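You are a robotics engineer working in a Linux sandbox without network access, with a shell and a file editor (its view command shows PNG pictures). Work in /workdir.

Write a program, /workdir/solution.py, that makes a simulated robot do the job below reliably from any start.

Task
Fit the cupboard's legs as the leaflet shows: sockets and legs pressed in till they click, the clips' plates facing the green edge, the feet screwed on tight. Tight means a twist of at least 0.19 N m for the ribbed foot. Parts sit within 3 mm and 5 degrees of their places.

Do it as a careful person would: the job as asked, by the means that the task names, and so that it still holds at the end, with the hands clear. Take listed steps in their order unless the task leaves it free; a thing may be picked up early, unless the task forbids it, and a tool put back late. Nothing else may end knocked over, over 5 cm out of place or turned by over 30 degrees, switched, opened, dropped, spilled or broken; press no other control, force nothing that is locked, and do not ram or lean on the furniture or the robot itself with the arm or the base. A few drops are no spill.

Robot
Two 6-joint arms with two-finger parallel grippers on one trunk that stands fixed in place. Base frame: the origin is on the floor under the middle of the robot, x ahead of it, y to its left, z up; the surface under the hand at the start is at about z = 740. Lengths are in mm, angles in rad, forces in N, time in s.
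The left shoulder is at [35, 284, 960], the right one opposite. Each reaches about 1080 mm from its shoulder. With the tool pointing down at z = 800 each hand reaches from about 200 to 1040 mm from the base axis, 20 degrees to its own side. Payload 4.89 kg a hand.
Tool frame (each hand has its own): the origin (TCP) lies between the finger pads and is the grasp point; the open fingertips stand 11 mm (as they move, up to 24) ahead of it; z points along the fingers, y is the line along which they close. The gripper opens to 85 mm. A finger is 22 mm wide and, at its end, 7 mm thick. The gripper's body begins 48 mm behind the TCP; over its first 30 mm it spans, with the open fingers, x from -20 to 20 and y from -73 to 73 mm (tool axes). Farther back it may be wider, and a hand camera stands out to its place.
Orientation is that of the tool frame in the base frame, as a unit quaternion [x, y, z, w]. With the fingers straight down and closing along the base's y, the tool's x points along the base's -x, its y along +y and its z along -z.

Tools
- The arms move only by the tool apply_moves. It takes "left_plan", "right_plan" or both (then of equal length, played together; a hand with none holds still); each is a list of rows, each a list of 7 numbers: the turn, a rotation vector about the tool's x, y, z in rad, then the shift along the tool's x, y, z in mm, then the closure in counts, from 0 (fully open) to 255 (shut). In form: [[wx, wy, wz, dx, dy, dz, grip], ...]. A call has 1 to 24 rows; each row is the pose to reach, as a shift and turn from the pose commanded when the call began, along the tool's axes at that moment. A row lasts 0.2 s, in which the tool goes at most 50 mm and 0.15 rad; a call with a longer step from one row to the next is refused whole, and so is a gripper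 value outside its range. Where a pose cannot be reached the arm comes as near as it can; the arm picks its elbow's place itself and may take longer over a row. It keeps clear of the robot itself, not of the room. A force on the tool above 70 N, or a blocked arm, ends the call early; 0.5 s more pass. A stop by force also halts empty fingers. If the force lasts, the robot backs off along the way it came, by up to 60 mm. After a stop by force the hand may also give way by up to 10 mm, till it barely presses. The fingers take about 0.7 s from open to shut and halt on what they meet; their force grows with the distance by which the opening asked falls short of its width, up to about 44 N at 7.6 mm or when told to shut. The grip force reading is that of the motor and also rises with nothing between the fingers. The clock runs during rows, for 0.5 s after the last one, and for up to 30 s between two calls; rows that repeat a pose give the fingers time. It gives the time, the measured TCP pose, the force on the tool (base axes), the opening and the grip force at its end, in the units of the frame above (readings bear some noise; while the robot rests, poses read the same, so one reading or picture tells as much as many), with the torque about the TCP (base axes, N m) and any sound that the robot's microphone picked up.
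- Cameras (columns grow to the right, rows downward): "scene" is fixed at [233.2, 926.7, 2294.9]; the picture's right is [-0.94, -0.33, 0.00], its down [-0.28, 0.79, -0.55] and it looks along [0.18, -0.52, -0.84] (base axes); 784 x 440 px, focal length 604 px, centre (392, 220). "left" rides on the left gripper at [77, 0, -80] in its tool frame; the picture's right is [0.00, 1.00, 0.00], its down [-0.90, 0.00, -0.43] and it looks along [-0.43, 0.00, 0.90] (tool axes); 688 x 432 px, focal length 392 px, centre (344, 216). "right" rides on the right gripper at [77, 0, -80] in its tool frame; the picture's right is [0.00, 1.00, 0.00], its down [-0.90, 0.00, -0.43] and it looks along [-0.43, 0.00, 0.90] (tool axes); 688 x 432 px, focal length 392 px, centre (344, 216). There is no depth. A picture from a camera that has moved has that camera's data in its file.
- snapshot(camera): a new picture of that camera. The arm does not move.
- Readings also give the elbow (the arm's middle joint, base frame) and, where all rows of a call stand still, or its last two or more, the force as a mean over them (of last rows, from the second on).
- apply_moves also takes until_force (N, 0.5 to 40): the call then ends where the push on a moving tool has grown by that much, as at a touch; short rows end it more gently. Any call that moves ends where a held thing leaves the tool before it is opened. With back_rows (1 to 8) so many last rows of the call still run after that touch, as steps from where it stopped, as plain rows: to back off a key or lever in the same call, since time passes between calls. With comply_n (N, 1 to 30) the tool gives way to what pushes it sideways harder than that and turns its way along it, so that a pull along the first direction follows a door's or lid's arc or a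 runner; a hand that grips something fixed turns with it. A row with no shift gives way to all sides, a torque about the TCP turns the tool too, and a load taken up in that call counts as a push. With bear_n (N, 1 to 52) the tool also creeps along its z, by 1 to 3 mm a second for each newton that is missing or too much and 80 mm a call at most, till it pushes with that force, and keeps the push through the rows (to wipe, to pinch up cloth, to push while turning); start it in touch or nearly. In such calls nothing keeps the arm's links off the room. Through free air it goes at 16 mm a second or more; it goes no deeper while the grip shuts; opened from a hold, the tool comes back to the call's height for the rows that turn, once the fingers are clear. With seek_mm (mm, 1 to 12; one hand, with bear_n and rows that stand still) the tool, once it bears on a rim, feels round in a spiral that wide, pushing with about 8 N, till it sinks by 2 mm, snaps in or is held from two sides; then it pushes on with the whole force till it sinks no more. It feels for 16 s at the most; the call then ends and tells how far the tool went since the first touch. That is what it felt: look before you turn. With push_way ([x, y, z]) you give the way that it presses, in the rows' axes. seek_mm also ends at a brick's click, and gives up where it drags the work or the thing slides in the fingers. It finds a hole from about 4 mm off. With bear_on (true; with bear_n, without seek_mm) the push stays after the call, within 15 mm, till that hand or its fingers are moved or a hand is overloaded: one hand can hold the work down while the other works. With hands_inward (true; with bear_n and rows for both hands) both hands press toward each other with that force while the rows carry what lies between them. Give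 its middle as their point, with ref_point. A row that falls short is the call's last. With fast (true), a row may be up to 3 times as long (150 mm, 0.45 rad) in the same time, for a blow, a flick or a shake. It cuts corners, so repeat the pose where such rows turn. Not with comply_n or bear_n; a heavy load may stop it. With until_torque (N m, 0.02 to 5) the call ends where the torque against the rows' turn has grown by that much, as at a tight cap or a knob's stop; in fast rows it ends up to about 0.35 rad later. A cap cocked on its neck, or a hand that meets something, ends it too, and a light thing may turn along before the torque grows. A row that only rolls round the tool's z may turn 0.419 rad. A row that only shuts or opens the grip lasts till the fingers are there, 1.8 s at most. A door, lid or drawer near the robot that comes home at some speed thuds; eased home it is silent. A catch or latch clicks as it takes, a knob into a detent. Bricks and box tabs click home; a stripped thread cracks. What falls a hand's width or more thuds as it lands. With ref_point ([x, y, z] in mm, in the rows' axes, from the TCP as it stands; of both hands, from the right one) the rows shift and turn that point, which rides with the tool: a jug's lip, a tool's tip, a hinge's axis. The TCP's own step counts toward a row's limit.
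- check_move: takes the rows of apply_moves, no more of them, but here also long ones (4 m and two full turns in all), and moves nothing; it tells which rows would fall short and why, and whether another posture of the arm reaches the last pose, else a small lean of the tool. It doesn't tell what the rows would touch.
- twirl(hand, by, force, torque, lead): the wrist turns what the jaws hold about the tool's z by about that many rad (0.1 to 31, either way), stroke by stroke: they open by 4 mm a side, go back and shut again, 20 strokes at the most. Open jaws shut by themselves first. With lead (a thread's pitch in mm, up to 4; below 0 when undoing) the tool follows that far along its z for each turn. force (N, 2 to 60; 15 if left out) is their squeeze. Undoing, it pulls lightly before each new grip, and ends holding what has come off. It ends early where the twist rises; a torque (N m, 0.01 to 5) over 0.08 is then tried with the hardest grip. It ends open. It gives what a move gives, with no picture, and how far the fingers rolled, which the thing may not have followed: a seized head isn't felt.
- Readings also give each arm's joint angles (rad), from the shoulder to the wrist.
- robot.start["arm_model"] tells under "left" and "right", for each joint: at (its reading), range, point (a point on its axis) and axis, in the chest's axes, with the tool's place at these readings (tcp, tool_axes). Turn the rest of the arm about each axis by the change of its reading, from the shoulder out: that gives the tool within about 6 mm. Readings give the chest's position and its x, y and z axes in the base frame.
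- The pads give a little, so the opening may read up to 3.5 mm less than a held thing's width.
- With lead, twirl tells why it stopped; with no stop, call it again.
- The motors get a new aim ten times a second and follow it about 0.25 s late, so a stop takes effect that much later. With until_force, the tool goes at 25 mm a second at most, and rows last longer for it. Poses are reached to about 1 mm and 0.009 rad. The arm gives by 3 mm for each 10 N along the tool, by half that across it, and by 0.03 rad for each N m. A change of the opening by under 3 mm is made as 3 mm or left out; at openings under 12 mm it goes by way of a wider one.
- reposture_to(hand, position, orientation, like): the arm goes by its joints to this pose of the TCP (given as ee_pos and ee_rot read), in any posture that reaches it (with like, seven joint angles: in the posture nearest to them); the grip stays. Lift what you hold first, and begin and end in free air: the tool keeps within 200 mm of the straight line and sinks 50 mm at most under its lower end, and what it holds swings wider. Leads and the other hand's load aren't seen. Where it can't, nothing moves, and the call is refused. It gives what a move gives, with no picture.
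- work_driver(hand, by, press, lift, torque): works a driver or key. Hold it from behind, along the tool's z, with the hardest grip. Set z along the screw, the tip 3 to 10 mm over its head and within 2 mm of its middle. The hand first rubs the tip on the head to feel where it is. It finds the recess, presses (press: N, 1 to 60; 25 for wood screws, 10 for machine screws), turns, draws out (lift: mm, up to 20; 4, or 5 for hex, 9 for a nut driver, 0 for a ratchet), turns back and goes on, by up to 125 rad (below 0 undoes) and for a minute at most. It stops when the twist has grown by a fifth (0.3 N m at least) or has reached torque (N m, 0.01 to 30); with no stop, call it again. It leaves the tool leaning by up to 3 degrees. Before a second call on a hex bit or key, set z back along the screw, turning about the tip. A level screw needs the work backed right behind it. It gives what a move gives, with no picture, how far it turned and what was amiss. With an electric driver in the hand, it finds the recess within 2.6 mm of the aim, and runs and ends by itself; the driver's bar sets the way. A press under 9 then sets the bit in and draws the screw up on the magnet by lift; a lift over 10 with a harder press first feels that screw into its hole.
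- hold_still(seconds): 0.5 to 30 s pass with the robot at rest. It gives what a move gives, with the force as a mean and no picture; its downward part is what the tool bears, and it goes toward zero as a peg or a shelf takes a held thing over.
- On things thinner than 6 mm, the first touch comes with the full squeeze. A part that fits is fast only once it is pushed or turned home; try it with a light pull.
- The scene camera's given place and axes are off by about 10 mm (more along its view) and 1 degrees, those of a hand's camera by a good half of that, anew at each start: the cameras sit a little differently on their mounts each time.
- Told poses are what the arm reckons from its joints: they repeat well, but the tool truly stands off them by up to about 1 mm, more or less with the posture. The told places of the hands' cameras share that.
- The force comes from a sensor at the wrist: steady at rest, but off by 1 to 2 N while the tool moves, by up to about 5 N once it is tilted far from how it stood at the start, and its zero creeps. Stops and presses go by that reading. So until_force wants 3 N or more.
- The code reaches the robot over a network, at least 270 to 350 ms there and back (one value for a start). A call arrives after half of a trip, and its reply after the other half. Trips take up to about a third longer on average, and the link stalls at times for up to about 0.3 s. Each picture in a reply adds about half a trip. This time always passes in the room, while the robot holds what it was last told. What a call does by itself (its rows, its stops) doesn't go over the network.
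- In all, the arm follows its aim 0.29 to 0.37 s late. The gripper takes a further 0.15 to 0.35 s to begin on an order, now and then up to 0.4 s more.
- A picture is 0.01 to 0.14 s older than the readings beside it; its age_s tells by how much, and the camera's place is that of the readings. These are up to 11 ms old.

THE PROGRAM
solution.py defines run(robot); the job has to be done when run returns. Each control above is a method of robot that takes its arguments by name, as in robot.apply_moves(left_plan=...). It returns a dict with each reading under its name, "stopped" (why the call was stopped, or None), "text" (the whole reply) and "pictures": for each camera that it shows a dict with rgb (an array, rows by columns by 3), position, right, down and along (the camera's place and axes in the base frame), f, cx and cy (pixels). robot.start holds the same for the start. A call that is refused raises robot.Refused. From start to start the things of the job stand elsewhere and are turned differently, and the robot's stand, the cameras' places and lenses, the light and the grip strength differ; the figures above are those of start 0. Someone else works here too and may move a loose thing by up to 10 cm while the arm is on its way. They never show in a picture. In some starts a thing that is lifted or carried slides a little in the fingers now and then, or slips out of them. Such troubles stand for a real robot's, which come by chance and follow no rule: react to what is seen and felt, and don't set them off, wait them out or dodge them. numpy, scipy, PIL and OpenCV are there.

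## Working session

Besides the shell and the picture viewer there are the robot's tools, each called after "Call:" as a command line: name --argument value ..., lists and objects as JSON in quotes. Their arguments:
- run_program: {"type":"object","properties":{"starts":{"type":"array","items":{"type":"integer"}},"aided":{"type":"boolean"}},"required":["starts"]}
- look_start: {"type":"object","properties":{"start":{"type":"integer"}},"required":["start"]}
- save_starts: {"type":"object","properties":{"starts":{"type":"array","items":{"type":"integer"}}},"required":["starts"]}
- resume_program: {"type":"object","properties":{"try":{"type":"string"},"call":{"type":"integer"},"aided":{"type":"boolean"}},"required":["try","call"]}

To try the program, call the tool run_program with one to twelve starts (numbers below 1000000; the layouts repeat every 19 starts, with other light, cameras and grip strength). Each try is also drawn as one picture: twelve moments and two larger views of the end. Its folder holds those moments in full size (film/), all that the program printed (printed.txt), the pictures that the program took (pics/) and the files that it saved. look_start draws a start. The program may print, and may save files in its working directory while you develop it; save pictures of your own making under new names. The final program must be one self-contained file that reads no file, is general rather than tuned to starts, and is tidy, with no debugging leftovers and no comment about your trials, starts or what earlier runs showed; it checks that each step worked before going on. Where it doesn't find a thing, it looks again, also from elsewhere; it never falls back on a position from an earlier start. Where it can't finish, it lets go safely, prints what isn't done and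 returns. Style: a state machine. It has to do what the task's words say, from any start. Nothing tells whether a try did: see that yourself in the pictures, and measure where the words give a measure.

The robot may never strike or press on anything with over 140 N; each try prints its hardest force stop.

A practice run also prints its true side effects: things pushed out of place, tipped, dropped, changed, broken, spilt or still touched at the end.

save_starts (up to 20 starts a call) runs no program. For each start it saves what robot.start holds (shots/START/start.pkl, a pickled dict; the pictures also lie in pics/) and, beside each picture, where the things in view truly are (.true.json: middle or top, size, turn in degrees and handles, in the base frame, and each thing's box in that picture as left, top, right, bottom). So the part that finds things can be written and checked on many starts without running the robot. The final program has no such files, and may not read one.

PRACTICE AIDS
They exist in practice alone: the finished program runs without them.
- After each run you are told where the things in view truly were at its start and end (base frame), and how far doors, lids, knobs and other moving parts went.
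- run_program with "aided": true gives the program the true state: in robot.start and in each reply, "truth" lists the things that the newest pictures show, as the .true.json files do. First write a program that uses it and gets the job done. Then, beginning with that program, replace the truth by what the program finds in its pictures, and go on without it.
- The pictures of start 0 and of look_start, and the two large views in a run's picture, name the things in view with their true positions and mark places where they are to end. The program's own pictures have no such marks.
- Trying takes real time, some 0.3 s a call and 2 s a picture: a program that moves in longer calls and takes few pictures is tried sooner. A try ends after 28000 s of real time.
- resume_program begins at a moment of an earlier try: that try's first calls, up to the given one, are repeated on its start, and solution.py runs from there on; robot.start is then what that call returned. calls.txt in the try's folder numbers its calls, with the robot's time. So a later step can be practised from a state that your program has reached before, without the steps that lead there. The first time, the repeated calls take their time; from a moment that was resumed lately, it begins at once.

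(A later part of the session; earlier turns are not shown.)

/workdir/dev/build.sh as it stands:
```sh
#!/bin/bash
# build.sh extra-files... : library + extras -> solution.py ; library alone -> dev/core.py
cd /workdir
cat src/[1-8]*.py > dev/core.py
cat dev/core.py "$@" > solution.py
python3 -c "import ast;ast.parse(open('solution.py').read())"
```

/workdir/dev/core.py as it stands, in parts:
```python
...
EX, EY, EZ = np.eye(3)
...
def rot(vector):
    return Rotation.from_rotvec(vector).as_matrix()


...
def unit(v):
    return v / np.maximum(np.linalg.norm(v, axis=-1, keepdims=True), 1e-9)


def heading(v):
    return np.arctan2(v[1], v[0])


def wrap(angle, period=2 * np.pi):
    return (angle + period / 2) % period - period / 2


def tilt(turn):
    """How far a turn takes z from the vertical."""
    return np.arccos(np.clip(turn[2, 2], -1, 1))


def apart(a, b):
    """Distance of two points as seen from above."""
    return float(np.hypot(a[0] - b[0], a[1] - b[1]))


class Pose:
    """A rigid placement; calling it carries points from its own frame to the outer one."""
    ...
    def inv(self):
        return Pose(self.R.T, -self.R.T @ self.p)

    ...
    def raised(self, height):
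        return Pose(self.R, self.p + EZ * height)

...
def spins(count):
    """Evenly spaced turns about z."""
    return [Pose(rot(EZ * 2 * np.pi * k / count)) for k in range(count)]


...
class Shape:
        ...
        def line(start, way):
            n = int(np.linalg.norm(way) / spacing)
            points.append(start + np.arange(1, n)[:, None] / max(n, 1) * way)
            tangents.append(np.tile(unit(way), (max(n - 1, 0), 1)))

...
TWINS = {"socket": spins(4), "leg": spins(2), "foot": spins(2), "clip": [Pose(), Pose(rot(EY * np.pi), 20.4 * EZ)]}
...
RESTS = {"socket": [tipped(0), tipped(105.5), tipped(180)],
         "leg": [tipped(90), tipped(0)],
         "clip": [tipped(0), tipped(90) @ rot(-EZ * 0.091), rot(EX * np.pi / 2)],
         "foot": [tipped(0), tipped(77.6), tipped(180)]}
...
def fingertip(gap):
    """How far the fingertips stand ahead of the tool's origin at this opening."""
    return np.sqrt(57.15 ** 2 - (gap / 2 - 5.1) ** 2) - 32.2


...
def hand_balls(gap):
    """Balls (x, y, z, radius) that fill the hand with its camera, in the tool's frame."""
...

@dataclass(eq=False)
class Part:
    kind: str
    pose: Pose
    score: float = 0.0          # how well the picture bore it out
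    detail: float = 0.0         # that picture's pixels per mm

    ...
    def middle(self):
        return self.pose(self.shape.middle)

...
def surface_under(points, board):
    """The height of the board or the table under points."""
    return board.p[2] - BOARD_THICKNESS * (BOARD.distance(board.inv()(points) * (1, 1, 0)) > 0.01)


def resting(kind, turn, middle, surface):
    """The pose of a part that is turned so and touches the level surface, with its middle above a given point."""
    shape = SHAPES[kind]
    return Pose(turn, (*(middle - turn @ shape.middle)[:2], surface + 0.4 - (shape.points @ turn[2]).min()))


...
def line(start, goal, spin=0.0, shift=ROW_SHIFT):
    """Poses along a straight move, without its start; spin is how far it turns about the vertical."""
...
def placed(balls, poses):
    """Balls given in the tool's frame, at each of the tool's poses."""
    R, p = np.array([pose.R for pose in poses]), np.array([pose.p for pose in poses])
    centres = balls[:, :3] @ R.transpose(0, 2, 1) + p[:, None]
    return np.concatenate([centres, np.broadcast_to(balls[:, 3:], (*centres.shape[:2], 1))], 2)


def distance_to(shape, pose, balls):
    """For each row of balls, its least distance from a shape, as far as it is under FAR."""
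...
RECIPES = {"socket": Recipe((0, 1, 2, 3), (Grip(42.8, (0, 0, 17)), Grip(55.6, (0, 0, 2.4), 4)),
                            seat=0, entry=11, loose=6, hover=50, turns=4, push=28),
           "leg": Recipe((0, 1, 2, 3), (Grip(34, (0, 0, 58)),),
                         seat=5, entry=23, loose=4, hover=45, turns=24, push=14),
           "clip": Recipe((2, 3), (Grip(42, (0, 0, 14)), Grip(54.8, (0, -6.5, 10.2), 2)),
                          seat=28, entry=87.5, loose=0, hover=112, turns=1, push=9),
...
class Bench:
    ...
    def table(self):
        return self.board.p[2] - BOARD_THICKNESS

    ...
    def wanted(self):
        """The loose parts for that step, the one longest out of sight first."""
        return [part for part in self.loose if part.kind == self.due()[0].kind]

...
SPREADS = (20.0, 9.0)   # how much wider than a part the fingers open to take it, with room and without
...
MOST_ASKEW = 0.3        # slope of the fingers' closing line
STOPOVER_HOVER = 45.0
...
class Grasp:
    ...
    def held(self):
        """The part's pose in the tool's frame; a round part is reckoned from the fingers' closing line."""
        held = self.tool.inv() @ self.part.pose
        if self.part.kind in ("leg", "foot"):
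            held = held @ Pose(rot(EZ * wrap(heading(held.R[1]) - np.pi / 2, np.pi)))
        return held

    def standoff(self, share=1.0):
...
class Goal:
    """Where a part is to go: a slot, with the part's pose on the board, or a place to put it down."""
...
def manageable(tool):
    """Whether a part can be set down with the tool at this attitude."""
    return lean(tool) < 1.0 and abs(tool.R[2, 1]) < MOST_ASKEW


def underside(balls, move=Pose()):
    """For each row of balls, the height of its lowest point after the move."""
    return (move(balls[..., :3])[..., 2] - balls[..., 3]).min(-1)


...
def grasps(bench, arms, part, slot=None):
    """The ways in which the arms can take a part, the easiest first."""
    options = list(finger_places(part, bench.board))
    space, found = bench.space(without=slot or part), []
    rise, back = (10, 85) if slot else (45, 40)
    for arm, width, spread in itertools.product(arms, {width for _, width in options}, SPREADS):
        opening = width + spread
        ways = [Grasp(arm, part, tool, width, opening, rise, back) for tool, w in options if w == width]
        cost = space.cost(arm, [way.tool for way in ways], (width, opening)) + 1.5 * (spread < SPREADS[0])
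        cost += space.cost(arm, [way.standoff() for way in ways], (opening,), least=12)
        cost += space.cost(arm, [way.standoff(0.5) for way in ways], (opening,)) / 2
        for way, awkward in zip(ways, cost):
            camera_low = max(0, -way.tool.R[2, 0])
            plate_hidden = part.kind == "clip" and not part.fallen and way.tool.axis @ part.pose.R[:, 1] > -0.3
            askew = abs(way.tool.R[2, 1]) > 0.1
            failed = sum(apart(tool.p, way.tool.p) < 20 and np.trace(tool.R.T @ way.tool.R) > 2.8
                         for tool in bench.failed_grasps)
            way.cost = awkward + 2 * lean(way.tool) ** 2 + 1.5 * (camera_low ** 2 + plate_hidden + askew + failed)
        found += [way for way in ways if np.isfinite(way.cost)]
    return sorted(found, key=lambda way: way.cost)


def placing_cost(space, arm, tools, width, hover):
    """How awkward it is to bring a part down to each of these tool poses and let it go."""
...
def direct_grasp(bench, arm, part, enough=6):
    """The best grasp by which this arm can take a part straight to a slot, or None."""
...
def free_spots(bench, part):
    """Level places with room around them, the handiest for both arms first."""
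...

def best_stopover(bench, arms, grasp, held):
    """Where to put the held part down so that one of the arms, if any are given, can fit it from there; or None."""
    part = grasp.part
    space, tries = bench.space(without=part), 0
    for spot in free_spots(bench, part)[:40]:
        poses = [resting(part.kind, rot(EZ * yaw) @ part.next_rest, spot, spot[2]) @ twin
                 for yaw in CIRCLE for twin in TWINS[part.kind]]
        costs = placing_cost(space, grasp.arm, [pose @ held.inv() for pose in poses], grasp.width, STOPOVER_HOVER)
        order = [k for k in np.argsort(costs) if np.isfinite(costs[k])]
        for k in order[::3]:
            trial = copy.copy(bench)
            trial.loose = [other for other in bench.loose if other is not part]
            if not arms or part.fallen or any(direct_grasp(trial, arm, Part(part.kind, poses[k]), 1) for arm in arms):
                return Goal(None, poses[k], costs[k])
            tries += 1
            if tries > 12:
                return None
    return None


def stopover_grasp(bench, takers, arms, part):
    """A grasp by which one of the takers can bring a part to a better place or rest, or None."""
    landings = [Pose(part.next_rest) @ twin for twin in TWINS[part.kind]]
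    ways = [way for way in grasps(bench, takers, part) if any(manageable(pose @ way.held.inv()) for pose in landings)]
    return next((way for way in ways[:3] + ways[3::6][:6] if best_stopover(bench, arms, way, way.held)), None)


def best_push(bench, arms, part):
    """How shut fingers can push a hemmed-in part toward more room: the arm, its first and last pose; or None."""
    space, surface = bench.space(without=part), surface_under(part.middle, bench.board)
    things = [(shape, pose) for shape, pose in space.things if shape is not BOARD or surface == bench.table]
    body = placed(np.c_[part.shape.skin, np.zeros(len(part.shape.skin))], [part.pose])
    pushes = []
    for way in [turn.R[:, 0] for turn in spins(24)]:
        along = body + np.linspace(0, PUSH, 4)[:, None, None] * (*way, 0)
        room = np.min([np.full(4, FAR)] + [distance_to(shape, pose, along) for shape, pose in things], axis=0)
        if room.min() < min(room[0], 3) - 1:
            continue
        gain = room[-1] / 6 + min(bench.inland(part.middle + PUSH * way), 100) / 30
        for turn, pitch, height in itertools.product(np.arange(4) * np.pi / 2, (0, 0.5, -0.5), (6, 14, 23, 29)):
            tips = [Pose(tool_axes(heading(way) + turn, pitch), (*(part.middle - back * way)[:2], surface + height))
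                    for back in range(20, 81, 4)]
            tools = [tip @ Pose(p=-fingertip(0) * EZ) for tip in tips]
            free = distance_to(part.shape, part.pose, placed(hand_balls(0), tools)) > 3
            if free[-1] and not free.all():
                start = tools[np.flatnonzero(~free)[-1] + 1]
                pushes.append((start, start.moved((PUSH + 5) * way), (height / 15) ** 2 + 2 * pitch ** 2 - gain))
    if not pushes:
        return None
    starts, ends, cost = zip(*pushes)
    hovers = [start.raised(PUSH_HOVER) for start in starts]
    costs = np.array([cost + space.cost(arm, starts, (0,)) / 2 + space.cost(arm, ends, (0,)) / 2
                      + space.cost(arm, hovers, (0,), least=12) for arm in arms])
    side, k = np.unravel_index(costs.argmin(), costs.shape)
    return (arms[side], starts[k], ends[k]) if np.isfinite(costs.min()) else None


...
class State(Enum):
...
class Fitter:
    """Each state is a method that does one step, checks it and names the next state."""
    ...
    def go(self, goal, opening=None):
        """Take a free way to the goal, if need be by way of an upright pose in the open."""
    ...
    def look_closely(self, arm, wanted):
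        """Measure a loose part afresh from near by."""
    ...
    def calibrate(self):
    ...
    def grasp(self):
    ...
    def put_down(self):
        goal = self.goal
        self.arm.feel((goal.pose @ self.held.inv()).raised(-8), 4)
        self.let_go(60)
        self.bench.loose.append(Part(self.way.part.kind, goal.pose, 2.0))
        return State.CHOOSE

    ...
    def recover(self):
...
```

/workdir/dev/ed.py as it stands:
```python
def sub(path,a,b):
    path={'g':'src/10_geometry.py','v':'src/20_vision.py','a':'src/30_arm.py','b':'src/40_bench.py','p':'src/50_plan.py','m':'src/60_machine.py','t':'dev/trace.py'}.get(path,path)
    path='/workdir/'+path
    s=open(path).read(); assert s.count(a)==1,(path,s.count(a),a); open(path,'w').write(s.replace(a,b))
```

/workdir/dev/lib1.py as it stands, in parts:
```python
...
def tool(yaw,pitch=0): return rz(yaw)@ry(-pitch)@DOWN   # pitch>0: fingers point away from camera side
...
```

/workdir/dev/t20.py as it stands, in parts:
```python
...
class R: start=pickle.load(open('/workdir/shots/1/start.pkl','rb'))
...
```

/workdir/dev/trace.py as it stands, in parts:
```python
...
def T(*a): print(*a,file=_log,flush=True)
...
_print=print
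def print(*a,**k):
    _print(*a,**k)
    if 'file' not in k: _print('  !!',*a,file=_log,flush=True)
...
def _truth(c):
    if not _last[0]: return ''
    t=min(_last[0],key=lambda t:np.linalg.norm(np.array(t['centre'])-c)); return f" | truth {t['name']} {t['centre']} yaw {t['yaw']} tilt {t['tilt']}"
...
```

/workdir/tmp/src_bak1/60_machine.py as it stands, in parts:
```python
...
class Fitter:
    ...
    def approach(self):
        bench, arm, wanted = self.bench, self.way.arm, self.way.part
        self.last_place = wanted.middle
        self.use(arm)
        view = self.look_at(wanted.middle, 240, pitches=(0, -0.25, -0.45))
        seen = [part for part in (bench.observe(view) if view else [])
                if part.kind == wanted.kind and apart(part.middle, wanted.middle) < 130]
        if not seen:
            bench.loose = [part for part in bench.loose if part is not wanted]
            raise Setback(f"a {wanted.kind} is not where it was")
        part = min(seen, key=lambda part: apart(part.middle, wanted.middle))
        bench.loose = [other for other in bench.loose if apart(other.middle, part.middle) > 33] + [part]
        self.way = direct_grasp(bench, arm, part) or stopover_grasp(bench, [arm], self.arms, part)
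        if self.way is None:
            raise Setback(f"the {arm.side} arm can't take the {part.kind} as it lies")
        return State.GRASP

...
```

```bash
cd /workdir/dev; python3 - <<'EOF'
from ed import sub
s=open('/workdir/src/50_plan.py').read()
a=s.index('def underside'); b=s.index('    space, found = bench.space(without=slot or part), []')
s=s[:a]+'''def underside(balls):
    """For each row of balls, the height of its lowest point."""
    return (balls[..., 2] - balls[..., 3]).min(-1)


def can_land(part, tool, width, rest):
    """Whether a part that is taken so can be set down in that rest, with the hand off the table."""
    pose = resting(part.kind, rest, np.zeros(3), 0)
    tools = [pose @ twin @ in_hand(part, tool).inv() for twin in TWINS[part.kind]]
    heights = underside(placed(hand_balls(width), tools))
    return any(manageable(tool) and height > 1.5 for tool, height in zip(tools, heights))


def finger_places(part, board, rest):
    """The tool poses, each as deep as it can be, that have the part between the fingers; with the widths."""
    depths = (11, 9, 7, 5, 3)
    for grip in RECIPES[part.kind].grips[:None if part.fallen else 1]:
        pinch = part.pose(grip.pinch)
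        closing = [y for spin in spins(grip.turns) if abs((y := part.pose.R @ spin.R[:, 1])[2]) < MOST_ASKEW]
        upright = [np.stack([x, y, np.cross(x, y)], 1) for y in closing for x in [unit(np.cross(EZ, y))]]
        tools = [Pose(axes @ rot(EY * pitch), pinch) @ Pose(p=EZ * (depth - fingertip(grip.width)))
                 for axes in upright for pitch in PITCHES for depth in depths]
        if not tools:
            continue
        hand = np.vstack([hand_balls(grip.width + spread) for spread in (5, 12, SPREADS[0])])
        balls = placed(hand + (0, 0, 1, 0), tools)
        free = (distance_to(part.shape, part.pose, balls) > 1.2) & (underside(balls) > surface_under(pinch, board) + 3)
        for first in range(0, len(tools), len(depths)):
            for k in range(first, first + len(depths)):
                if free[k] and (not part.fallen or can_land(part, tools[k], grip.width, rest)):
                    yield tools[k], grip.width
                    break


def grasps(bench, arms, part, slot=None, as_it_lies=False):
    """The ways in which the arms can take a part, the easiest first; a fallen one so that it can be righted."""
    rest = part.pose.R if as_it_lies else part.next_rest
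    options = list(finger_places(part, bench.board, rest))
'''+s[b:]
open('/workdir/src/50_plan.py','w').write(s)
sub('p','''@dataclass
class Grasp:
    arm: Arm
    part: Part
    tool: Pose
''','''def in_hand(part, tool):
    """A part's pose in the tool's frame; a round part is reckoned from the fingers' closing line."""
    held = tool.inv() @ part.pose
    if part.kind in ("leg", "foot"):
        held = held @ Pose(rot(EZ * wrap(heading(held.R[1]) - np.pi / 2, np.pi)))
    return held


@dataclass
class Grasp:
    arm: Arm
    part: Part
    rest: np.ndarray    # how the part is to lie if it is put down
    tool: Pose
''')
sub('p','''        """The part's pose in the tool's frame; a round part is reckoned from the fingers' closing line."""
        held = self.tool.inv() @ self.part.pose
        if self.part.kind in ("leg", "foot"):
            held = held @ Pose(rot(EZ * wrap(heading(held.R[1]) - np.pi / 2, np.pi)))
        return held
''','''        return in_hand(self.part, self.tool)
''')
sub('p','Grasp(arm, part, tool, width, opening, rise, back)','Grasp(arm, part, rest, tool, width, opening, rise, back)')
s=open('/workdir/src/50_plan.py').read()
a=s.index('def best_stopover'); b=s.index('def best_push')
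s=s[:a]+'''def best_stopover(bench, arms, grasp, held):
    """Where to put the held part down so that one of the arms, if any are given, can go on with it; or None."""
    part, trial, tries = grasp.part, copy.copy(bench), 0
    trial.loose = [other for other in bench.loose if other is not part]
    space = trial.space()

    def can_go_on(there):
        if there.fallen:
            return bool(grasps(trial, arms, there))
        return part.fallen or any(direct_grasp(trial, arm, there, 1) for arm in arms)

    for spot in free_spots(bench, part)[:40]:
        poses = [resting(part.kind, rot(EZ * yaw) @ grasp.rest, spot, spot[2]) @ twin
                 for yaw in CIRCLE for twin in TWINS[part.kind]]
        costs = placing_cost(space, grasp.arm, [pose @ held.inv() for pose in poses], grasp.width, STOPOVER_HOVER)
        order = [k for k in np.argsort(costs) if np.isfinite(costs[k])]
        for k in order[::3]:
            if not arms or can_go_on(Part(part.kind, poses[k])):
                return Goal(None, poses[k], costs[k])
            tries += 1
            if tries > 12:
                return None
    return None


def stopover_grasp(bench, takers, arms, part):
    """A grasp by which one of the takers can bring a part to a better rest or, failing that, place; or None."""
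    for as_it_lies in (False, True) if part.fallen else (False,):
        ways = grasps(bench, takers, part, as_it_lies=as_it_lies)
        for way in ways[:3] + ways[3::6][:6]:
            if best_stopover(bench, arms, way, way.held):
                return way
    return None


'''+s[b:]
open('/workdir/src/50_plan.py','w').write(s)
EOF
cd ..; bash dev/build.sh; cp tmp/final_v3.py solution.py; awk 'length>120' dev/core.py; cd dev; time timeout 575 python3 t23.py 40
```

```text
socket 1 40 / 40 ['s', 'ss'] []
socket 2 40 / 40 ['ss'] []
socket lean 40 / 40 ['s'] []
leg 1 40 / 40 ['s'] []
leg lean 40 / 40 ['', 'ps', 's'] []
clip 1 39 / 40 ['s', 'ss'] [([615.0, -247.0, 763.0], 'R')]
clip 2 40 / 40 ['ps', 's', 'ss'] []
clip lean 40 / 40 ['s'] []
foot 1 40 / 40 ['s', 'ss'] []
foot 2 39 / 40 ['ss'] [([630.0, 204.0, 781.0], 'R')]
foot lean 40 / 40 ['s'] []
real	1m31.496s
user	2m58.444s
sys	0m3.027s
```

```bash
cd /workdir/dev; cat > sabotage4.py <<'EOF'

# ---- development: tip parts over on purpose, then let the machine right them
import random
class Fake(Part):
    fallen=True
    @property
    def next_rest(self): return self.target
def _tip(F,kind,r,awkward):
    b=F.bench
    for p in sorted(b.wanted(),key=lambda p:random.random()):
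        if p.fallen: continue
        p=F.look_closely(F.arms[int(p.middle[1]<0)],p); p.__class__=Fake; p.target=RESTS[kind][r]
        ways=grasps(b,[F.arm],p)
        if ways: break
        p.__class__=Part
    else: T('   ## cannot tip',kind); return None
    F.way=w=ways[0]; F.grasp(); sp=b.space(); best=None
    spots=free_spots(b,p); random.shuffle(spots); spots=[np.array([*p.middle[:2],b.table])]+spots
    for spot in spots[:8]:
        poses=[resting(kind,rot(EZ*y)@w.rest,spot,spot[2])@t for y in CIRCLE for t in TWINS[kind]]
        c=placing_cost(sp,F.arm,[q@F.held.inv() for q in poses],w.width,45)
        for k in np.argsort(c):
            if np.isfinite(c[k]):
                hard=not grasps(b,F.arms,Part(kind,poses[k]))
                if best is None or hard==awkward and not best[1]: best=(poses[k],hard==awkward)
        if best and best[1]: break
    F.goal=Goal(None,best[0],0); F.go((best[0]@F.held.inv()).raised(45)); F.put_down()
    T('   ## TIPPED',kind,r,'awkward' if awkward and best[1] else '',best[0].p); return b.loose[-1]
_sg=stopover_grasp; _force=[0]
def stopover_grasp(bench,takers,arms,part):
    if _force[0] and part.fallen:
        for way in grasps(bench,takers,part,as_it_lies=True)[:3]:
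            if best_stopover(bench,arms,way,way.held): return way
    return _sg(bench,takers,arms,part)
def _run(robot):
    F=Fitter(robot); F.calibrate(); b=F.bench; random.seed(int(b.board.p[0]*100))
    for kind,r,force in (('clip',1,0),('clip',2,0),('clip',1,1),('clip',2,1),('socket',1,1),('foot',1,1),('leg',1,0)):
        for s in b.slots: s.done=s.kind!=kind
        try: part=_tip(F,kind,r,False)
        except Setback as e: T('   ## tip failed',e); part=None; F.recover()
        if not part: continue
        state=State.CHOOSE; _force[0]=force; F.surveys=F.pushes=0
        for n in range(30):
            if state is State.FINISH or state is State.APPROACH and not any(p.fallen for p in b.wanted()): break
            try:
                was=state; state=getattr(F,state.name.lower())()
                if was is State.PUT_DOWN: _force[0]=0
                if was is State.GRASP: T('   ## gap',F.arm.gap,'width',F.way.width,'as it lies' if F.way.rest is F.way.part.pose.R else 'righting','tilt',round(np.degrees(tilt(F.way.part.pose.R))),_truth(F.way.part.middle))
            except Setback as e: print(state.name,e); state=State.RECOVER
        p=b.loose[-1]; q=F.look_closely(F.arm,p); _print('RESULT',kind,r,force,'steps',n,'moved %.0f'%apart(p.middle,q.middle),'fallen' if q.fallen else 'ok',_truth(q.middle))
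    F.go(F.arm.hub.raised(80))
EOF
cd ..; bash dev/build.sh dev/trace.py dev/sabotage4.py
```

```text
(no output)
```

Call:
run_program --starts '[58,52]' --aided true

```text
start 58: the program ran to its end; ended at 692 s after 194 calls; force stops 0; side effects: none; picture: runs/040_start58/film.png
truly, at the start (base frame, mm): cupboard base middle [631.0, 50.0, 749.0], turned -90.0 degrees; orange plinth clip middle [759.0, 289.0, 750.0], turned 133.0 degrees; orange plinth clip middle [821.0, -125.0, 750.0], turned 144.0 degrees; leg socket middle [581.0, 349.0, 759.0], turned 39.0 degrees; grey leg middle [770.0, 389.0, 757.0], turned -167.0 degrees; ribbed foot middle [666.0, 293.0, 763.0], turned -91.0 degrees; leg socket middle [440.0, -267.0, 759.0], turned -174.0 degrees; grey leg middle [912.0, -235.0, 757.0], turned 75.0 degrees; ribbed foot middle [546.0, -245.0, 763.0], turned 164.0 degrees; leg socket middle [493.0, 296.0, 759.0], turned -87.0 degrees; grey leg middle [830.0, 239.0, 757.0], turned -96.0 degrees; ribbed foot middle [595.0, 458.0, 763.0], turned -169.0 degrees; leg socket middle [789.0, -211.0, 759.0], turned 171.0 degrees; grey leg middle [651.0, -282.0, 757.0], turned -109.0 degrees; ribbed foot middle [434.0, -82.0, 763.0], turned 39.0 degrees
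truly, at the end (base frame, mm): cupboard base middle [631.0, 50.0, 749.0], turned -90.0 degrees; orange plinth clip middle [759.0, 289.0, 750.0], turned 133.0 degrees; orange plinth clip middle [717.0, 413.0, 750.0], turned 127.0 degrees; leg socket middle [581.0, 349.0, 759.0], turned 39.0 degrees; grey leg middle [856.0, -140.0, 757.0], turned -75.0 degrees; ribbed foot middle [666.0, 293.0, 763.0], turned -91.0 degrees; leg socket middle [440.0, -267.0, 759.0], turned -174.0 degrees; grey leg middle [912.0, -235.0, 757.0], turned 75.0 degrees; ribbed foot middle [546.0, -245.0, 763.0], turned 164.0 degrees; leg socket middle [644.0, 49.0, 777.0], turned 164.0 degrees; grey leg middle [830.0, 239.0, 757.0], turned -96.0 degrees; ribbed foot middle [595.0, 458.0, 763.0], turned -169.0 degrees; leg socket middle [789.0, -211.0, 759.0], turned 171.0 degrees; grey leg middle [651.0, -282.0, 757.0], turned -109.0 degrees; ribbed foot middle [458.0, -17.0, 763.0], turned 39.0 degrees
RESULT clip 2 0 steps 6 moved 1 ok  | truth orange plinth clip [642.0, 49.0, 768.0] yaw -45.0 tilt 180
APPROACH the right arm did not get where it was sent (it fell short)
APPROACH the right arm did not get where it was sent (it fell short)
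RESULT socket 1 1 steps 19 moved 1 ok  | truth leg socket [644.0, 49.0, 777.0] yaw 164.0 tilt 0
GRASP the fingers did not close on the leg
RESULT leg 1 0 steps 11 moved 1 ok  | truth grey leg [856.0, -140.0, 757.0] yaw -75.0 tilt 90

start 52: the program ran to its end; ended at 774 s after 220 calls; force stops 0; side effects: none; picture: runs/040_start52/film.png
truly, at the start (base frame, mm): cupboard base middle [731.0, 0.0, 749.0], turned -90.0 degrees; orange plinth clip middle [729.0, 366.0, 750.0], turned -56.0 degrees; orange plinth clip middle [800.0, -377.0, 750.0], turned 67.0 degrees; leg socket middle [636.0, 333.0, 759.0], turned 15.0 degrees; grey leg middle [582.0, 447.0, 757.0], turned -172.0 degrees; ribbed foot middle [841.0, 263.0, 763.0], turned 96.0 degrees; leg socket middle [636.0, -255.0, 759.0], turned -106.0 degrees; grey leg middle [666.0, -348.0, 757.0], turned 179.0 degrees; ribbed foot middle [881.0, -249.0, 763.0], turned -52.0 degrees; leg socket middle [834.0, 388.0, 759.0], turned -8.0 degrees; grey leg middle [935.0, 236.0, 757.0], turned 112.0 degrees; ribbed foot middle [710.0, 226.0, 763.0], turned -2.0 degrees; leg socket middle [546.0, -248.0, 759.0], turned -173.0 degrees; grey leg middle [674.0, -431.0, 757.0], turned 160.0 degrees; ribbed foot middle [534.0, -425.0, 763.0], turned -73.0 degrees
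truly, at the end (base frame, mm): cupboard base middle [731.0, 0.0, 749.0], turned -90.0 degrees; orange plinth clip middle [798.0, -1.0, 768.0], turned 30.0 degrees; orange plinth clip middle [687.0, -1.0, 768.0], turned -75.0 degrees; leg socket middle [611.0, 316.0, 759.0], turned -135.0 degrees; grey leg middle [782.0, 272.0, 757.0], turned 43.0 degrees; ribbed foot middle [750.0, -280.0, 763.0], turned 123.0 degrees; leg socket middle [636.0, -255.0, 759.0], turned -106.0 degrees; grey leg middle [666.0, -348.0, 757.0], turned 179.0 degrees; ribbed foot middle [881.0, -249.0, 763.0], turned -52.0 degrees; leg socket middle [834.0, 388.0, 759.0], turned -8.0 degrees; grey leg middle [935.0, 236.0, 757.0], turned 112.0 degrees; ribbed foot middle [710.0, 226.0, 763.0], turned -2.0 degrees; leg socket middle [546.0, -248.0, 759.0], turned -173.0 degrees; grey leg middle [674.0, -431.0, 757.0], turned 160.0 degrees; ribbed foot middle [534.0, -425.0, 763.0], turned -73.0 degrees
RESULT clip 2 0 steps 6 moved 1 ok  | truth orange plinth clip [687.0, -1.0, 768.0] yaw -75.0 tilt 180
RESULT clip 2 1 steps 11 moved 1 ok  | truth orange plinth clip [798.0, -1.0, 768.0] yaw 30.0 tilt 0
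RESULT socket 1 1 steps 11 moved 1 ok  | truth leg socket [611.0, 316.0, 759.0] yaw -135.0 tilt 0
RESULT foot 1 1 steps 11 moved 1 ok  | truth ribbed foot [750.0, -280.0, 763.0] yaw 123.0 tilt 0
RESULT leg 1 0 steps 6 moved 7 ok  | truth grey leg [782.0, 272.0, 757.0] yaw 43.0 tilt 90
```

```bash
cd /workdir; cp tmp/final_v3.py solution.py; for r in runs/040_*; do echo == $r; grep -E "##|!!|out of reach" $r/trace.txt | cut -c1-175; done
```

```text
== runs/040_start52
   ## cannot tip clip
   ## TIPPED clip 2  [ 807.9 -384.6  774.1]
   ## gap 40.5 width 42 righting tilt 90  | truth orange plinth clip [801.0, -376.0, 767.0] yaw -135.0 tilt 90
   ## cannot tip clip
   ## TIPPED clip 2  [736.  372.4 774.2]
   ## gap 41.5 width 42 as it lies tilt 90  | truth orange plinth clip [730.0, 366.0, 767.0] yaw -45.0 tilt 90
   ## gap 42.2 width 42 righting tilt 90  | truth orange plinth clip [797.0, 0.0, 785.0] yaw -75.0 tilt 90
   ## TIPPED socket 1  [644.9 333.1 768.2]
   ## gap 56.1 width 55.6 as it lies tilt 105  | truth leg socket [638.0, 333.0, 766.0] yaw -178.0 tilt 106
   ## gap 42.8 width 42.8 righting tilt 105  | truth leg socket [611.0, 316.0, 766.0] yaw -178.0 tilt 106
   ## TIPPED foot 1  [862.2 257.2 759.8]
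   ## gap 54.7 width 55.5 as it lies tilt 78  | truth ribbed foot [844.0, 269.0, 764.0] yaw 55.0 tilt 78
   ## gap 54.7 width 55.5 righting tilt 78  | truth ribbed foot [784.0, 280.0, 764.0] yaw 85.0 tilt 78
   ## TIPPED leg 1  [579.9 447.  740.3]
   ## gap 34.0 width 34 righting tilt 9  | truth grey leg [581.0, 448.0, 795.0] yaw 15.0 tilt 0
== runs/040_start58
   ## cannot tip clip
   ## TIPPED clip 2  [ 821.2 -115.   774.2]
   ## gap 40.3 width 42 righting tilt 90  | truth orange plinth clip [821.0, -126.0, 767.0] yaw 0.0 tilt 90
   ## cannot tip clip
   ## tip failed the left arm did not get where it was sent (stopped in row 10 (left hand): the held thing left the tool; the commanded pose is now the measured one)
   ## TIPPED socket 1  [497.6 303.7 769.4]
  !! APPROACH the right arm did not get where it was sent (it fell short)
   ## gap 55.9 width 55.6 as it lies tilt 106  | truth leg socket [495.0, 297.0, 766.0] yaw -118.0 tilt 106
  !! APPROACH the right arm did not get where it was sent (it fell short)
   ## gap 43.3 width 42.8 righting tilt 106  | truth leg socket [642.0, 49.0, 784.0] yaw -148.0 tilt 106
   ## tip failed the fingers did not close on the foot
   ## TIPPED leg 1  [772.  379.  741.4]
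  !! GRASP the fingers did not close on the leg
   ## gap 33.1 width 34 righting tilt 0  | truth grey leg [774.0, 377.0, 795.0] yaw 27.0 tilt 0
```

```bash
cd /workdir && bash dev/build.sh && cp solution.py tmp/final_v4.py && md5sum solution.py tmp/final_v3.py && wc -l solution.py && awk 'length>120' solution.py | wc -l && diff tmp/final_v3.py solution.py
```

```text
eabcaaace705d08190522a8abb8fcbac  solution.py
f678ee23ec83b9e7bb327b2c957535b4  tmp/final_v3.py
1999 solution.py
0
1224a1225,1232
> def in_hand(part, tool):
>     """A part's pose in the tool's frame; a round part is reckoned from the fingers' closing line."""
>     held = tool.inv() @ part.pose
>     if part.kind in ("leg", "foot"):
>         held = held @ Pose(rot(EZ * wrap(heading(held.R[1]) - np.pi / 2, np.pi)))
>     return held
> 
> 
1228a1237
>     rest: np.ndarray    # how the part is to lie if it is put down
1238,1242c1247
<         """The part's pose in the tool's frame; a round part is reckoned from the fingers' closing line."""
<         held = self.tool.inv() @ self.part.pose
<         if self.part.kind in ("leg", "foot"):
<             held = held @ Pose(rot(EZ * wrap(heading(held.R[1]) - np.pi / 2, np.pi)))
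<         return held
---
>         return in_hand(self.part, self.tool)
1266c1271,1284
< def finger_places(part, board):
---
> def underside(balls):
>     """For each row of balls, the height of its lowest point."""
>     return (balls[..., 2] - balls[..., 3]).min(-1)
> 
> 
> def can_land(part, tool, width, rest):
>     """Whether a part that is taken so can be set down in that rest, with the hand off the table."""
>     pose = resting(part.kind, rest, np.zeros(3), 0)
>     tools = [pose @ twin @ in_hand(part, tool).inv() for twin in TWINS[part.kind]]
>     heights = underside(placed(hand_balls(width), tools))
>     return any(manageable(tool) and height > 1.5 for tool, height in zip(tools, heights))
> 
> 
> def finger_places(part, board, rest):
1279,1282c1297,1302
<         above = (balls[..., 2] - balls[..., 3]).min(1) - surface_under(pinch, board)
<         free = ((distance_to(part.shape, part.pose, balls) > 1.2) & (above > 3)).reshape(-1, len(depths))
<         for k in np.flatnonzero(free.any(1)):
<             yield tools[k * len(depths) + free[k].argmax()], grip.width
---
>         free = (distance_to(part.shape, part.pose, balls) > 1.2) & (underside(balls) > surface_under(pinch, board) + 3)
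>         for first in range(0, len(tools), len(depths)):
>             for k in range(first, first + len(depths)):
>                 if free[k] and (not part.fallen or can_land(part, tools[k], grip.width, rest)):
>                     yield tools[k], grip.width
>                     break
1285,1287c1305,1308
< def grasps(bench, arms, part, slot=None):
<     """The ways in which the arms can take a part, the easiest first."""
<     options = list(finger_places(part, bench.board))
---
> def grasps(bench, arms, part, slot=None, as_it_lies=False):
>     """The ways in which the arms can take a part, the easiest first; a fallen one so that it can be righted."""
>     rest = part.pose.R if as_it_lies else part.next_rest
>     options = list(finger_places(part, bench.board, rest))
1292c1313
<         ways = [Grasp(arm, part, tool, width, opening, rise, back) for tool, w in options if w == width]
---
>         ways = [Grasp(arm, part, rest, tool, width, opening, rise, back) for tool, w in options if w == width]
1357,1359c1378,1387
<     """Where to put the held part down so that one of the arms, if any are given, can fit it from there; or None."""
<     part = grasp.part
<     space, tries = bench.space(without=part), 0
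---
>     """Where to put the held part down so that one of the arms, if any are given, can go on with it; or None."""
>     part, trial, tries = grasp.part, copy.copy(bench), 0
>     trial.loose = [other for other in bench.loose if other is not part]
>     space = trial.space()
> 
>     def can_go_on(there):
>         if there.fallen:
>             return bool(grasps(trial, arms, there))
>         return part.fallen or any(direct_grasp(trial, arm, there, 1) for arm in arms)
> 
1361c1389
<         poses = [resting(part.kind, rot(EZ * yaw) @ part.next_rest, spot, spot[2]) @ twin
---
>         poses = [resting(part.kind, rot(EZ * yaw) @ grasp.rest, spot, spot[2]) @ twin
1366,1368c1394
<             trial = copy.copy(bench)
<             trial.loose = [other for other in bench.loose if other is not part]
<             if not arms or part.fallen or any(direct_grasp(trial, arm, Part(part.kind, poses[k]), 1) for arm in arms):
---
>             if not arms or can_go_on(Part(part.kind, poses[k])):
1377,1380c1403,1409
<     """A grasp by which one of the takers can bring a part to a better place or rest, or None."""
<     landings = [Pose(part.next_rest) @ twin for twin in TWINS[part.kind]]
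<     ways = [way for way in grasps(bench, takers, part) if any(manageable(pose @ way.held.inv()) for pose in landings)]
<     return next((way for way in ways[:3] + ways[3::6][:6] if best_stopover(bench, arms, way, way.held)), None)
---
>     """A grasp by which one of the takers can bring a part to a better rest or, failing that, place; or None."""
>     for as_it_lies in (False, True) if part.fallen else (False,):
>         ways = grasps(bench, takers, part, as_it_lies=as_it_lies)
>         for way in ways[:3] + ways[3::6][:6]:
>             if best_stopover(bench, arms, way, way.held):
>                 return way
>     return None
```

```bash
cd /workdir && cat src/50_plan.py
```

```text
# ------------------------------------------------------------------------------------ planning

PITCHES = (0, 0.25, -0.25, 0.5, -0.5, 0.7, -0.7, 0.785, -0.785, 0.9, -0.9)
CIRCLE = np.radians(np.arange(0, 360, 15))
SPREADS = (20.0, 9.0)   # how much wider than a part the fingers open to take it, with room and without
RELEASE = 14.0          # and to let it go
MOST_ASKEW = 0.3        # slope of the fingers' closing line
STOPOVER_HOVER = 45.0
PUSH, PUSH_HOVER = 30.0, 65.0

# To press or turn a part in its slot: the fingertips' height on it, and their opening.
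WORK_FINGERS = {"socket": (4.2, 50), "leg": (110, 0), "foot": (29, 56)}


def in_hand(part, tool):
    """A part's pose in the tool's frame; a round part is reckoned from the fingers' closing line."""
    held = tool.inv() @ part.pose
    if part.kind in ("leg", "foot"):
        held = held @ Pose(rot(EZ * wrap(heading(held.R[1]) - np.pi / 2, np.pi)))
    return held


@dataclass
class Grasp:
    arm: Arm
    part: Part
    rest: np.ndarray    # how the part is to lie if it is put down
    tool: Pose
    width: float
    opening: float
    rise: float         # from how far above and behind its place the tool comes in
    back: float
    cost: float = 0.0

    @property
    def held(self):
        return in_hand(self.part, self.tool)

    def standoff(self, share=1.0):
        """Where the tool starts to feel its way to the part."""
        return self.tool.raised(share * self.rise) @ Pose(p=-share * self.back * EZ)


@dataclass
class Goal:
    """Where a part is to go: a slot, with the part's pose on the board, or a place to put it down."""
    slot: Slot
    pose: Pose
    cost: float


def lean(tool):
    return np.arccos(np.clip(-tool.axis[2], -1, 1))


def manageable(tool):
    """Whether a part can be set down with the tool at this attitude."""
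    return lean(tool) < 1.0 and abs(tool.R[2, 1]) < MOST_ASKEW


def underside(balls):
    """For each row of balls, the height of its lowest point."""
    return (balls[..., 2] - balls[..., 3]).min(-1)


def can_land(part, tool, width, rest):
    """Whether a part that is taken so can be set down in that rest, with the hand off the table."""
    pose = resting(part.kind, rest, np.zeros(3), 0)
    tools = [pose @ twin @ in_hand(part, tool).inv() for twin in TWINS[part.kind]]
    heights = underside(placed(hand_balls(width), tools))
    return any(manageable(tool) and height > 1.5 for tool, height in zip(tools, heights))


def finger_places(part, board, rest):
    """The tool poses, each as deep as it can be, that have the part between the fingers; with the widths."""
    depths = (11, 9, 7, 5, 3)
    for grip in RECIPES[part.kind].grips[:None if part.fallen else 1]:
        pinch = part.pose(grip.pinch)
        closing = [y for spin in spins(grip.turns) if abs((y := part.pose.R @ spin.R[:, 1])[2]) < MOST_ASKEW]
        upright = [np.stack([x, y, np.cross(x, y)], 1) for y in closing for x in [unit(np.cross(EZ, y))]]
        tools = [Pose(axes @ rot(EY * pitch), pinch) @ Pose(p=EZ * (depth - fingertip(grip.width)))
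                 for axes in upright for pitch in PITCHES for depth in depths]
        if not tools:
            continue
        hand = np.vstack([hand_balls(grip.width + spread) for spread in (5, 12, SPREADS[0])])
        balls = placed(hand + (0, 0, 1, 0), tools)
        free = (distance_to(part.shape, part.pose, balls) > 1.2) & (underside(balls) > surface_under(pinch, board) + 3)
        for first in range(0, len(tools), len(depths)):
            for k in range(first, first + len(depths)):
                if free[k] and (not part.fallen or can_land(part, tools[k], grip.width, rest)):
                    yield tools[k], grip.width
                    break


def grasps(bench, arms, part, slot=None, as_it_lies=False):
    """The ways in which the arms can take a part, the easiest first; a fallen one so that it can be righted."""
    rest = part.pose.R if as_it_lies else part.next_rest
    options = list(finger_places(part, bench.board, rest))
    space, found = bench.space(without=slot or part), []
    rise, back = (10, 85) if slot else (45, 40)
    for arm, width, spread in itertools.product(arms, {width for _, width in options}, SPREADS):
        opening = width + spread
        ways = [Grasp(arm, part, rest, tool, width, opening, rise, back) for tool, w in options if w == width]
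        cost = space.cost(arm, [way.tool for way in ways], (width, opening)) + 1.5 * (spread < SPREADS[0])
        cost += space.cost(arm, [way.standoff() for way in ways], (opening,), least=12)
        cost += space.cost(arm, [way.standoff(0.5) for way in ways], (opening,)) / 2
        for way, awkward in zip(ways, cost):
            camera_low = max(0, -way.tool.R[2, 0])
            plate_hidden = part.kind == "clip" and not part.fallen and way.tool.axis @ part.pose.R[:, 1] > -0.3
            askew = abs(way.tool.R[2, 1]) > 0.1
            failed = sum(apart(tool.p, way.tool.p) < 20 and np.trace(tool.R.T @ way.tool.R) > 2.8
                         for tool in bench.failed_grasps)
            way.cost = awkward + 2 * lean(way.tool) ** 2 + 1.5 * (camera_low ** 2 + plate_hidden + askew + failed)
        found += [way for way in ways if np.isfinite(way.cost)]
    return sorted(found, key=lambda way: way.cost)


def placing_cost(space, arm, tools, width, hover):
    """How awkward it is to bring a part down to each of these tool poses and let it go."""
    cost = np.array([2 * lean(tool) ** 2 if manageable(tool) else np.inf for tool in tools])
    opened = width + RELEASE
    for height, openings in ((0, (width, opened)), (hover / 2, (opened,)), (hover, (opened,))):
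        able = np.flatnonzero(np.isfinite(cost))
        if len(able):
            cost[able] += space.cost(arm, [tools[k].raised(height) for k in able], openings) / (3 if height else 1)
    return cost


def best_slot(bench, grasp, held):
    """The easiest slot for the part as it is held, or None."""
    if grasp.part.fallen:
        return None
    recipe, space = RECIPES[grasp.part.kind], bench.space(without=grasp.part)
    places = [(slot, bench.board(slot.corner)) for slot in bench.due() if not slot.filled]
    goals = [Goal(slot, slot.home @ turn, apart(place, grasp.part.middle) / 400 - place[0] / 500)
             for slot, place in places for turn in spins(recipe.turns)]
    tools = [bench.board @ goal.pose @ held.inv() for goal in goals]
    for goal, cost in zip(goals, placing_cost(space, grasp.arm, tools, grasp.width, recipe.hover)):
        goal.cost += cost
    return min((goal for goal in goals if np.isfinite(goal.cost)), key=lambda goal: goal.cost, default=None)


def direct_grasp(bench, arm, part, enough=6):
    """The best grasp by which this arm can take a part straight to a slot, or None."""
    found = []
    for grasp in [] if part.fallen else grasps(bench, [arm], part):
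        goal = best_slot(bench, grasp, grasp.held)
        if goal:
            grasp.cost += goal.cost
            found.append(grasp)
            if len(found) == enough:
                break
    return min(found, key=lambda grasp: grasp.cost, default=None)


def free_spots(bench, part):
    """Level places with room around them, the handiest for both arms first."""
    others = [other.middle for other in bench.loose if other is not part] + [bench.board(corner) for corner in CORNERS]
    spots = [bench.board((x, y, 0)) for x, y in grid((0, -45, 45), (0, -55, 55))]
    table = [np.array((x, y, bench.table)) for x, y in grid(np.arange(400, 900, 35), np.arange(-490, 491, 35))]
    spots += [spot for spot in table if bench.inland(spot) > 20 and BOARD.distance(bench.board.inv()(spot)) > 70]
    room = [min(apart(spot, other) for other in others) for spot in spots]
    cost = [apart(spot, (560, 0)) - 3 * min(free, 130) - bench.inland(spot) for spot, free in zip(spots, room)]
    return [spots[k] for k in np.argsort(cost) if room[k] > 85 and bench.may_lie_at(spots[k] + 100 * EX)]


def best_stopover(bench, arms, grasp, held):
    """Where to put the held part down so that one of the arms, if any are given, can go on with it; or None."""
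    part, trial, tries = grasp.part, copy.copy(bench), 0
    trial.loose = [other for other in bench.loose if other is not part]
    space = trial.space()

    def can_go_on(there):
        if there.fallen:
            return bool(grasps(trial, arms, there))
        return part.fallen or any(direct_grasp(trial, arm, there, 1) for arm in arms)

    for spot in free_spots(bench, part)[:40]:
        poses = [resting(part.kind, rot(EZ * yaw) @ grasp.rest, spot, spot[2]) @ twin
                 for yaw in CIRCLE for twin in TWINS[part.kind]]
        costs = placing_cost(space, grasp.arm, [pose @ held.inv() for pose in poses], grasp.width, STOPOVER_HOVER)
        order = [k for k in np.argsort(costs) if np.isfinite(costs[k])]
        for k in order[::3]:
            if not arms or can_go_on(Part(part.kind, poses[k])):
                return Goal(None, poses[k], costs[k])
            tries += 1
            if tries > 12:
                return None
    return None


def stopover_grasp(bench, takers, arms, part):
    """A grasp by which one of the takers can bring a part to a better rest or, failing that, place; or None."""
    for as_it_lies in (False, True) if part.fallen else (False,):
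        ways = grasps(bench, takers, part, as_it_lies=as_it_lies)
        for way in ways[:3] + ways[3::6][:6]:
            if best_stopover(bench, arms, way, way.held):
                return way
    return None


def best_push(bench, arms, part):
    """How shut fingers can push a hemmed-in part toward more room: the arm, its first and last pose; or None."""
    space, surface = bench.space(without=part), surface_under(part.middle, bench.board)
    things = [(shape, pose) for shape, pose in space.things if shape is not BOARD or surface == bench.table]
    body = placed(np.c_[part.shape.skin, np.zeros(len(part.shape.skin))], [part.pose])
    pushes = []
    for way in [turn.R[:, 0] for turn in spins(24)]:
        along = body + np.linspace(0, PUSH, 4)[:, None, None] * (*way, 0)
        room = np.min([np.full(4, FAR)] + [distance_to(shape, pose, along) for shape, pose in things], axis=0)
        if room.min() < min(room[0], 3) - 1:
            continue
        gain = room[-1] / 6 + min(bench.inland(part.middle + PUSH * way), 100) / 30
        for turn, pitch, height in itertools.product(np.arange(4) * np.pi / 2, (0, 0.5, -0.5), (6, 14, 23, 29)):
            tips = [Pose(tool_axes(heading(way) + turn, pitch), (*(part.middle - back * way)[:2], surface + height))
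                    for back in range(20, 81, 4)]
            tools = [tip @ Pose(p=-fingertip(0) * EZ) for tip in tips]
            free = distance_to(part.shape, part.pose, placed(hand_balls(0), tools)) > 3
            if free[-1] and not free.all():
                start = tools[np.flatnonzero(~free)[-1] + 1]
                pushes.append((start, start.moved((PUSH + 5) * way), (height / 15) ** 2 + 2 * pitch ** 2 - gain))
    if not pushes:
        return None
    starts, ends, cost = zip(*pushes)
    hovers = [start.raised(PUSH_HOVER) for start in starts]
    costs = np.array([cost + space.cost(arm, starts, (0,)) / 2 + space.cost(arm, ends, (0,)) / 2
                      + space.cost(arm, hovers, (0,), least=12) for arm in arms])
    side, k = np.unravel_index(costs.argmin(), costs.shape)
    return (arms[side], starts[k], ends[k]) if np.isfinite(costs.min()) else None


def best_viewpoint(space, arm, target, distance, yaws, pitches, taken, load=None):
    """A route to a pose that looks at the target, if possible from a side not yet taken; or None."""
    poses = [arm.viewpoint(target, distance * scale, yaw, pitch)
             for scale in (1, 0.85, 1.2) for yaw in yaws for pitch in pitches]
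    cost = space.cost(arm, poses, (arm.gap,), least=19)
    for k, pose in enumerate(poses):
        camera = pose @ arm.mount
        cost[k] += 0.25 * np.linalg.norm(rotvec(pose.R @ arm.aim.R.T)) + 2 * (1 + camera.axis[2])
        cost[k] += 4 * abs(np.linalg.norm(camera.p - target) / distance - 1)
        cost[k] += sum(np.exp(-np.linalg.norm(camera.p - place) / 70) for place in taken) * 4
    for k in np.argsort(cost)[:12]:
        route = space.route(arm, poses[k], load) if np.isfinite(cost[k]) else None
        if route:
            return route
    return None


def work_pose(bench, arm, slot):
    """The upright tool pose from which a slot's part is pressed or turned, with roll to spare both ways; or None."""
    height, opening = WORK_FINGERS[slot.kind]
    point = bench.board(slot.home(EZ * (height + fingertip(opening))))
    poses = [Pose(tool_axes(yaw), point) for yaw in CIRCLE]
    space, cost = bench.space(without=slot), arm.posture(poses)[1] ** 2
    for lift in (0, RECIPES[slot.kind].loose + 25):
        cost += space.cost(arm, [pose.raised(lift) for pose in poses], (opening,))
    return poses[cost.argmin()] if np.isfinite(cost.min()) else None
```

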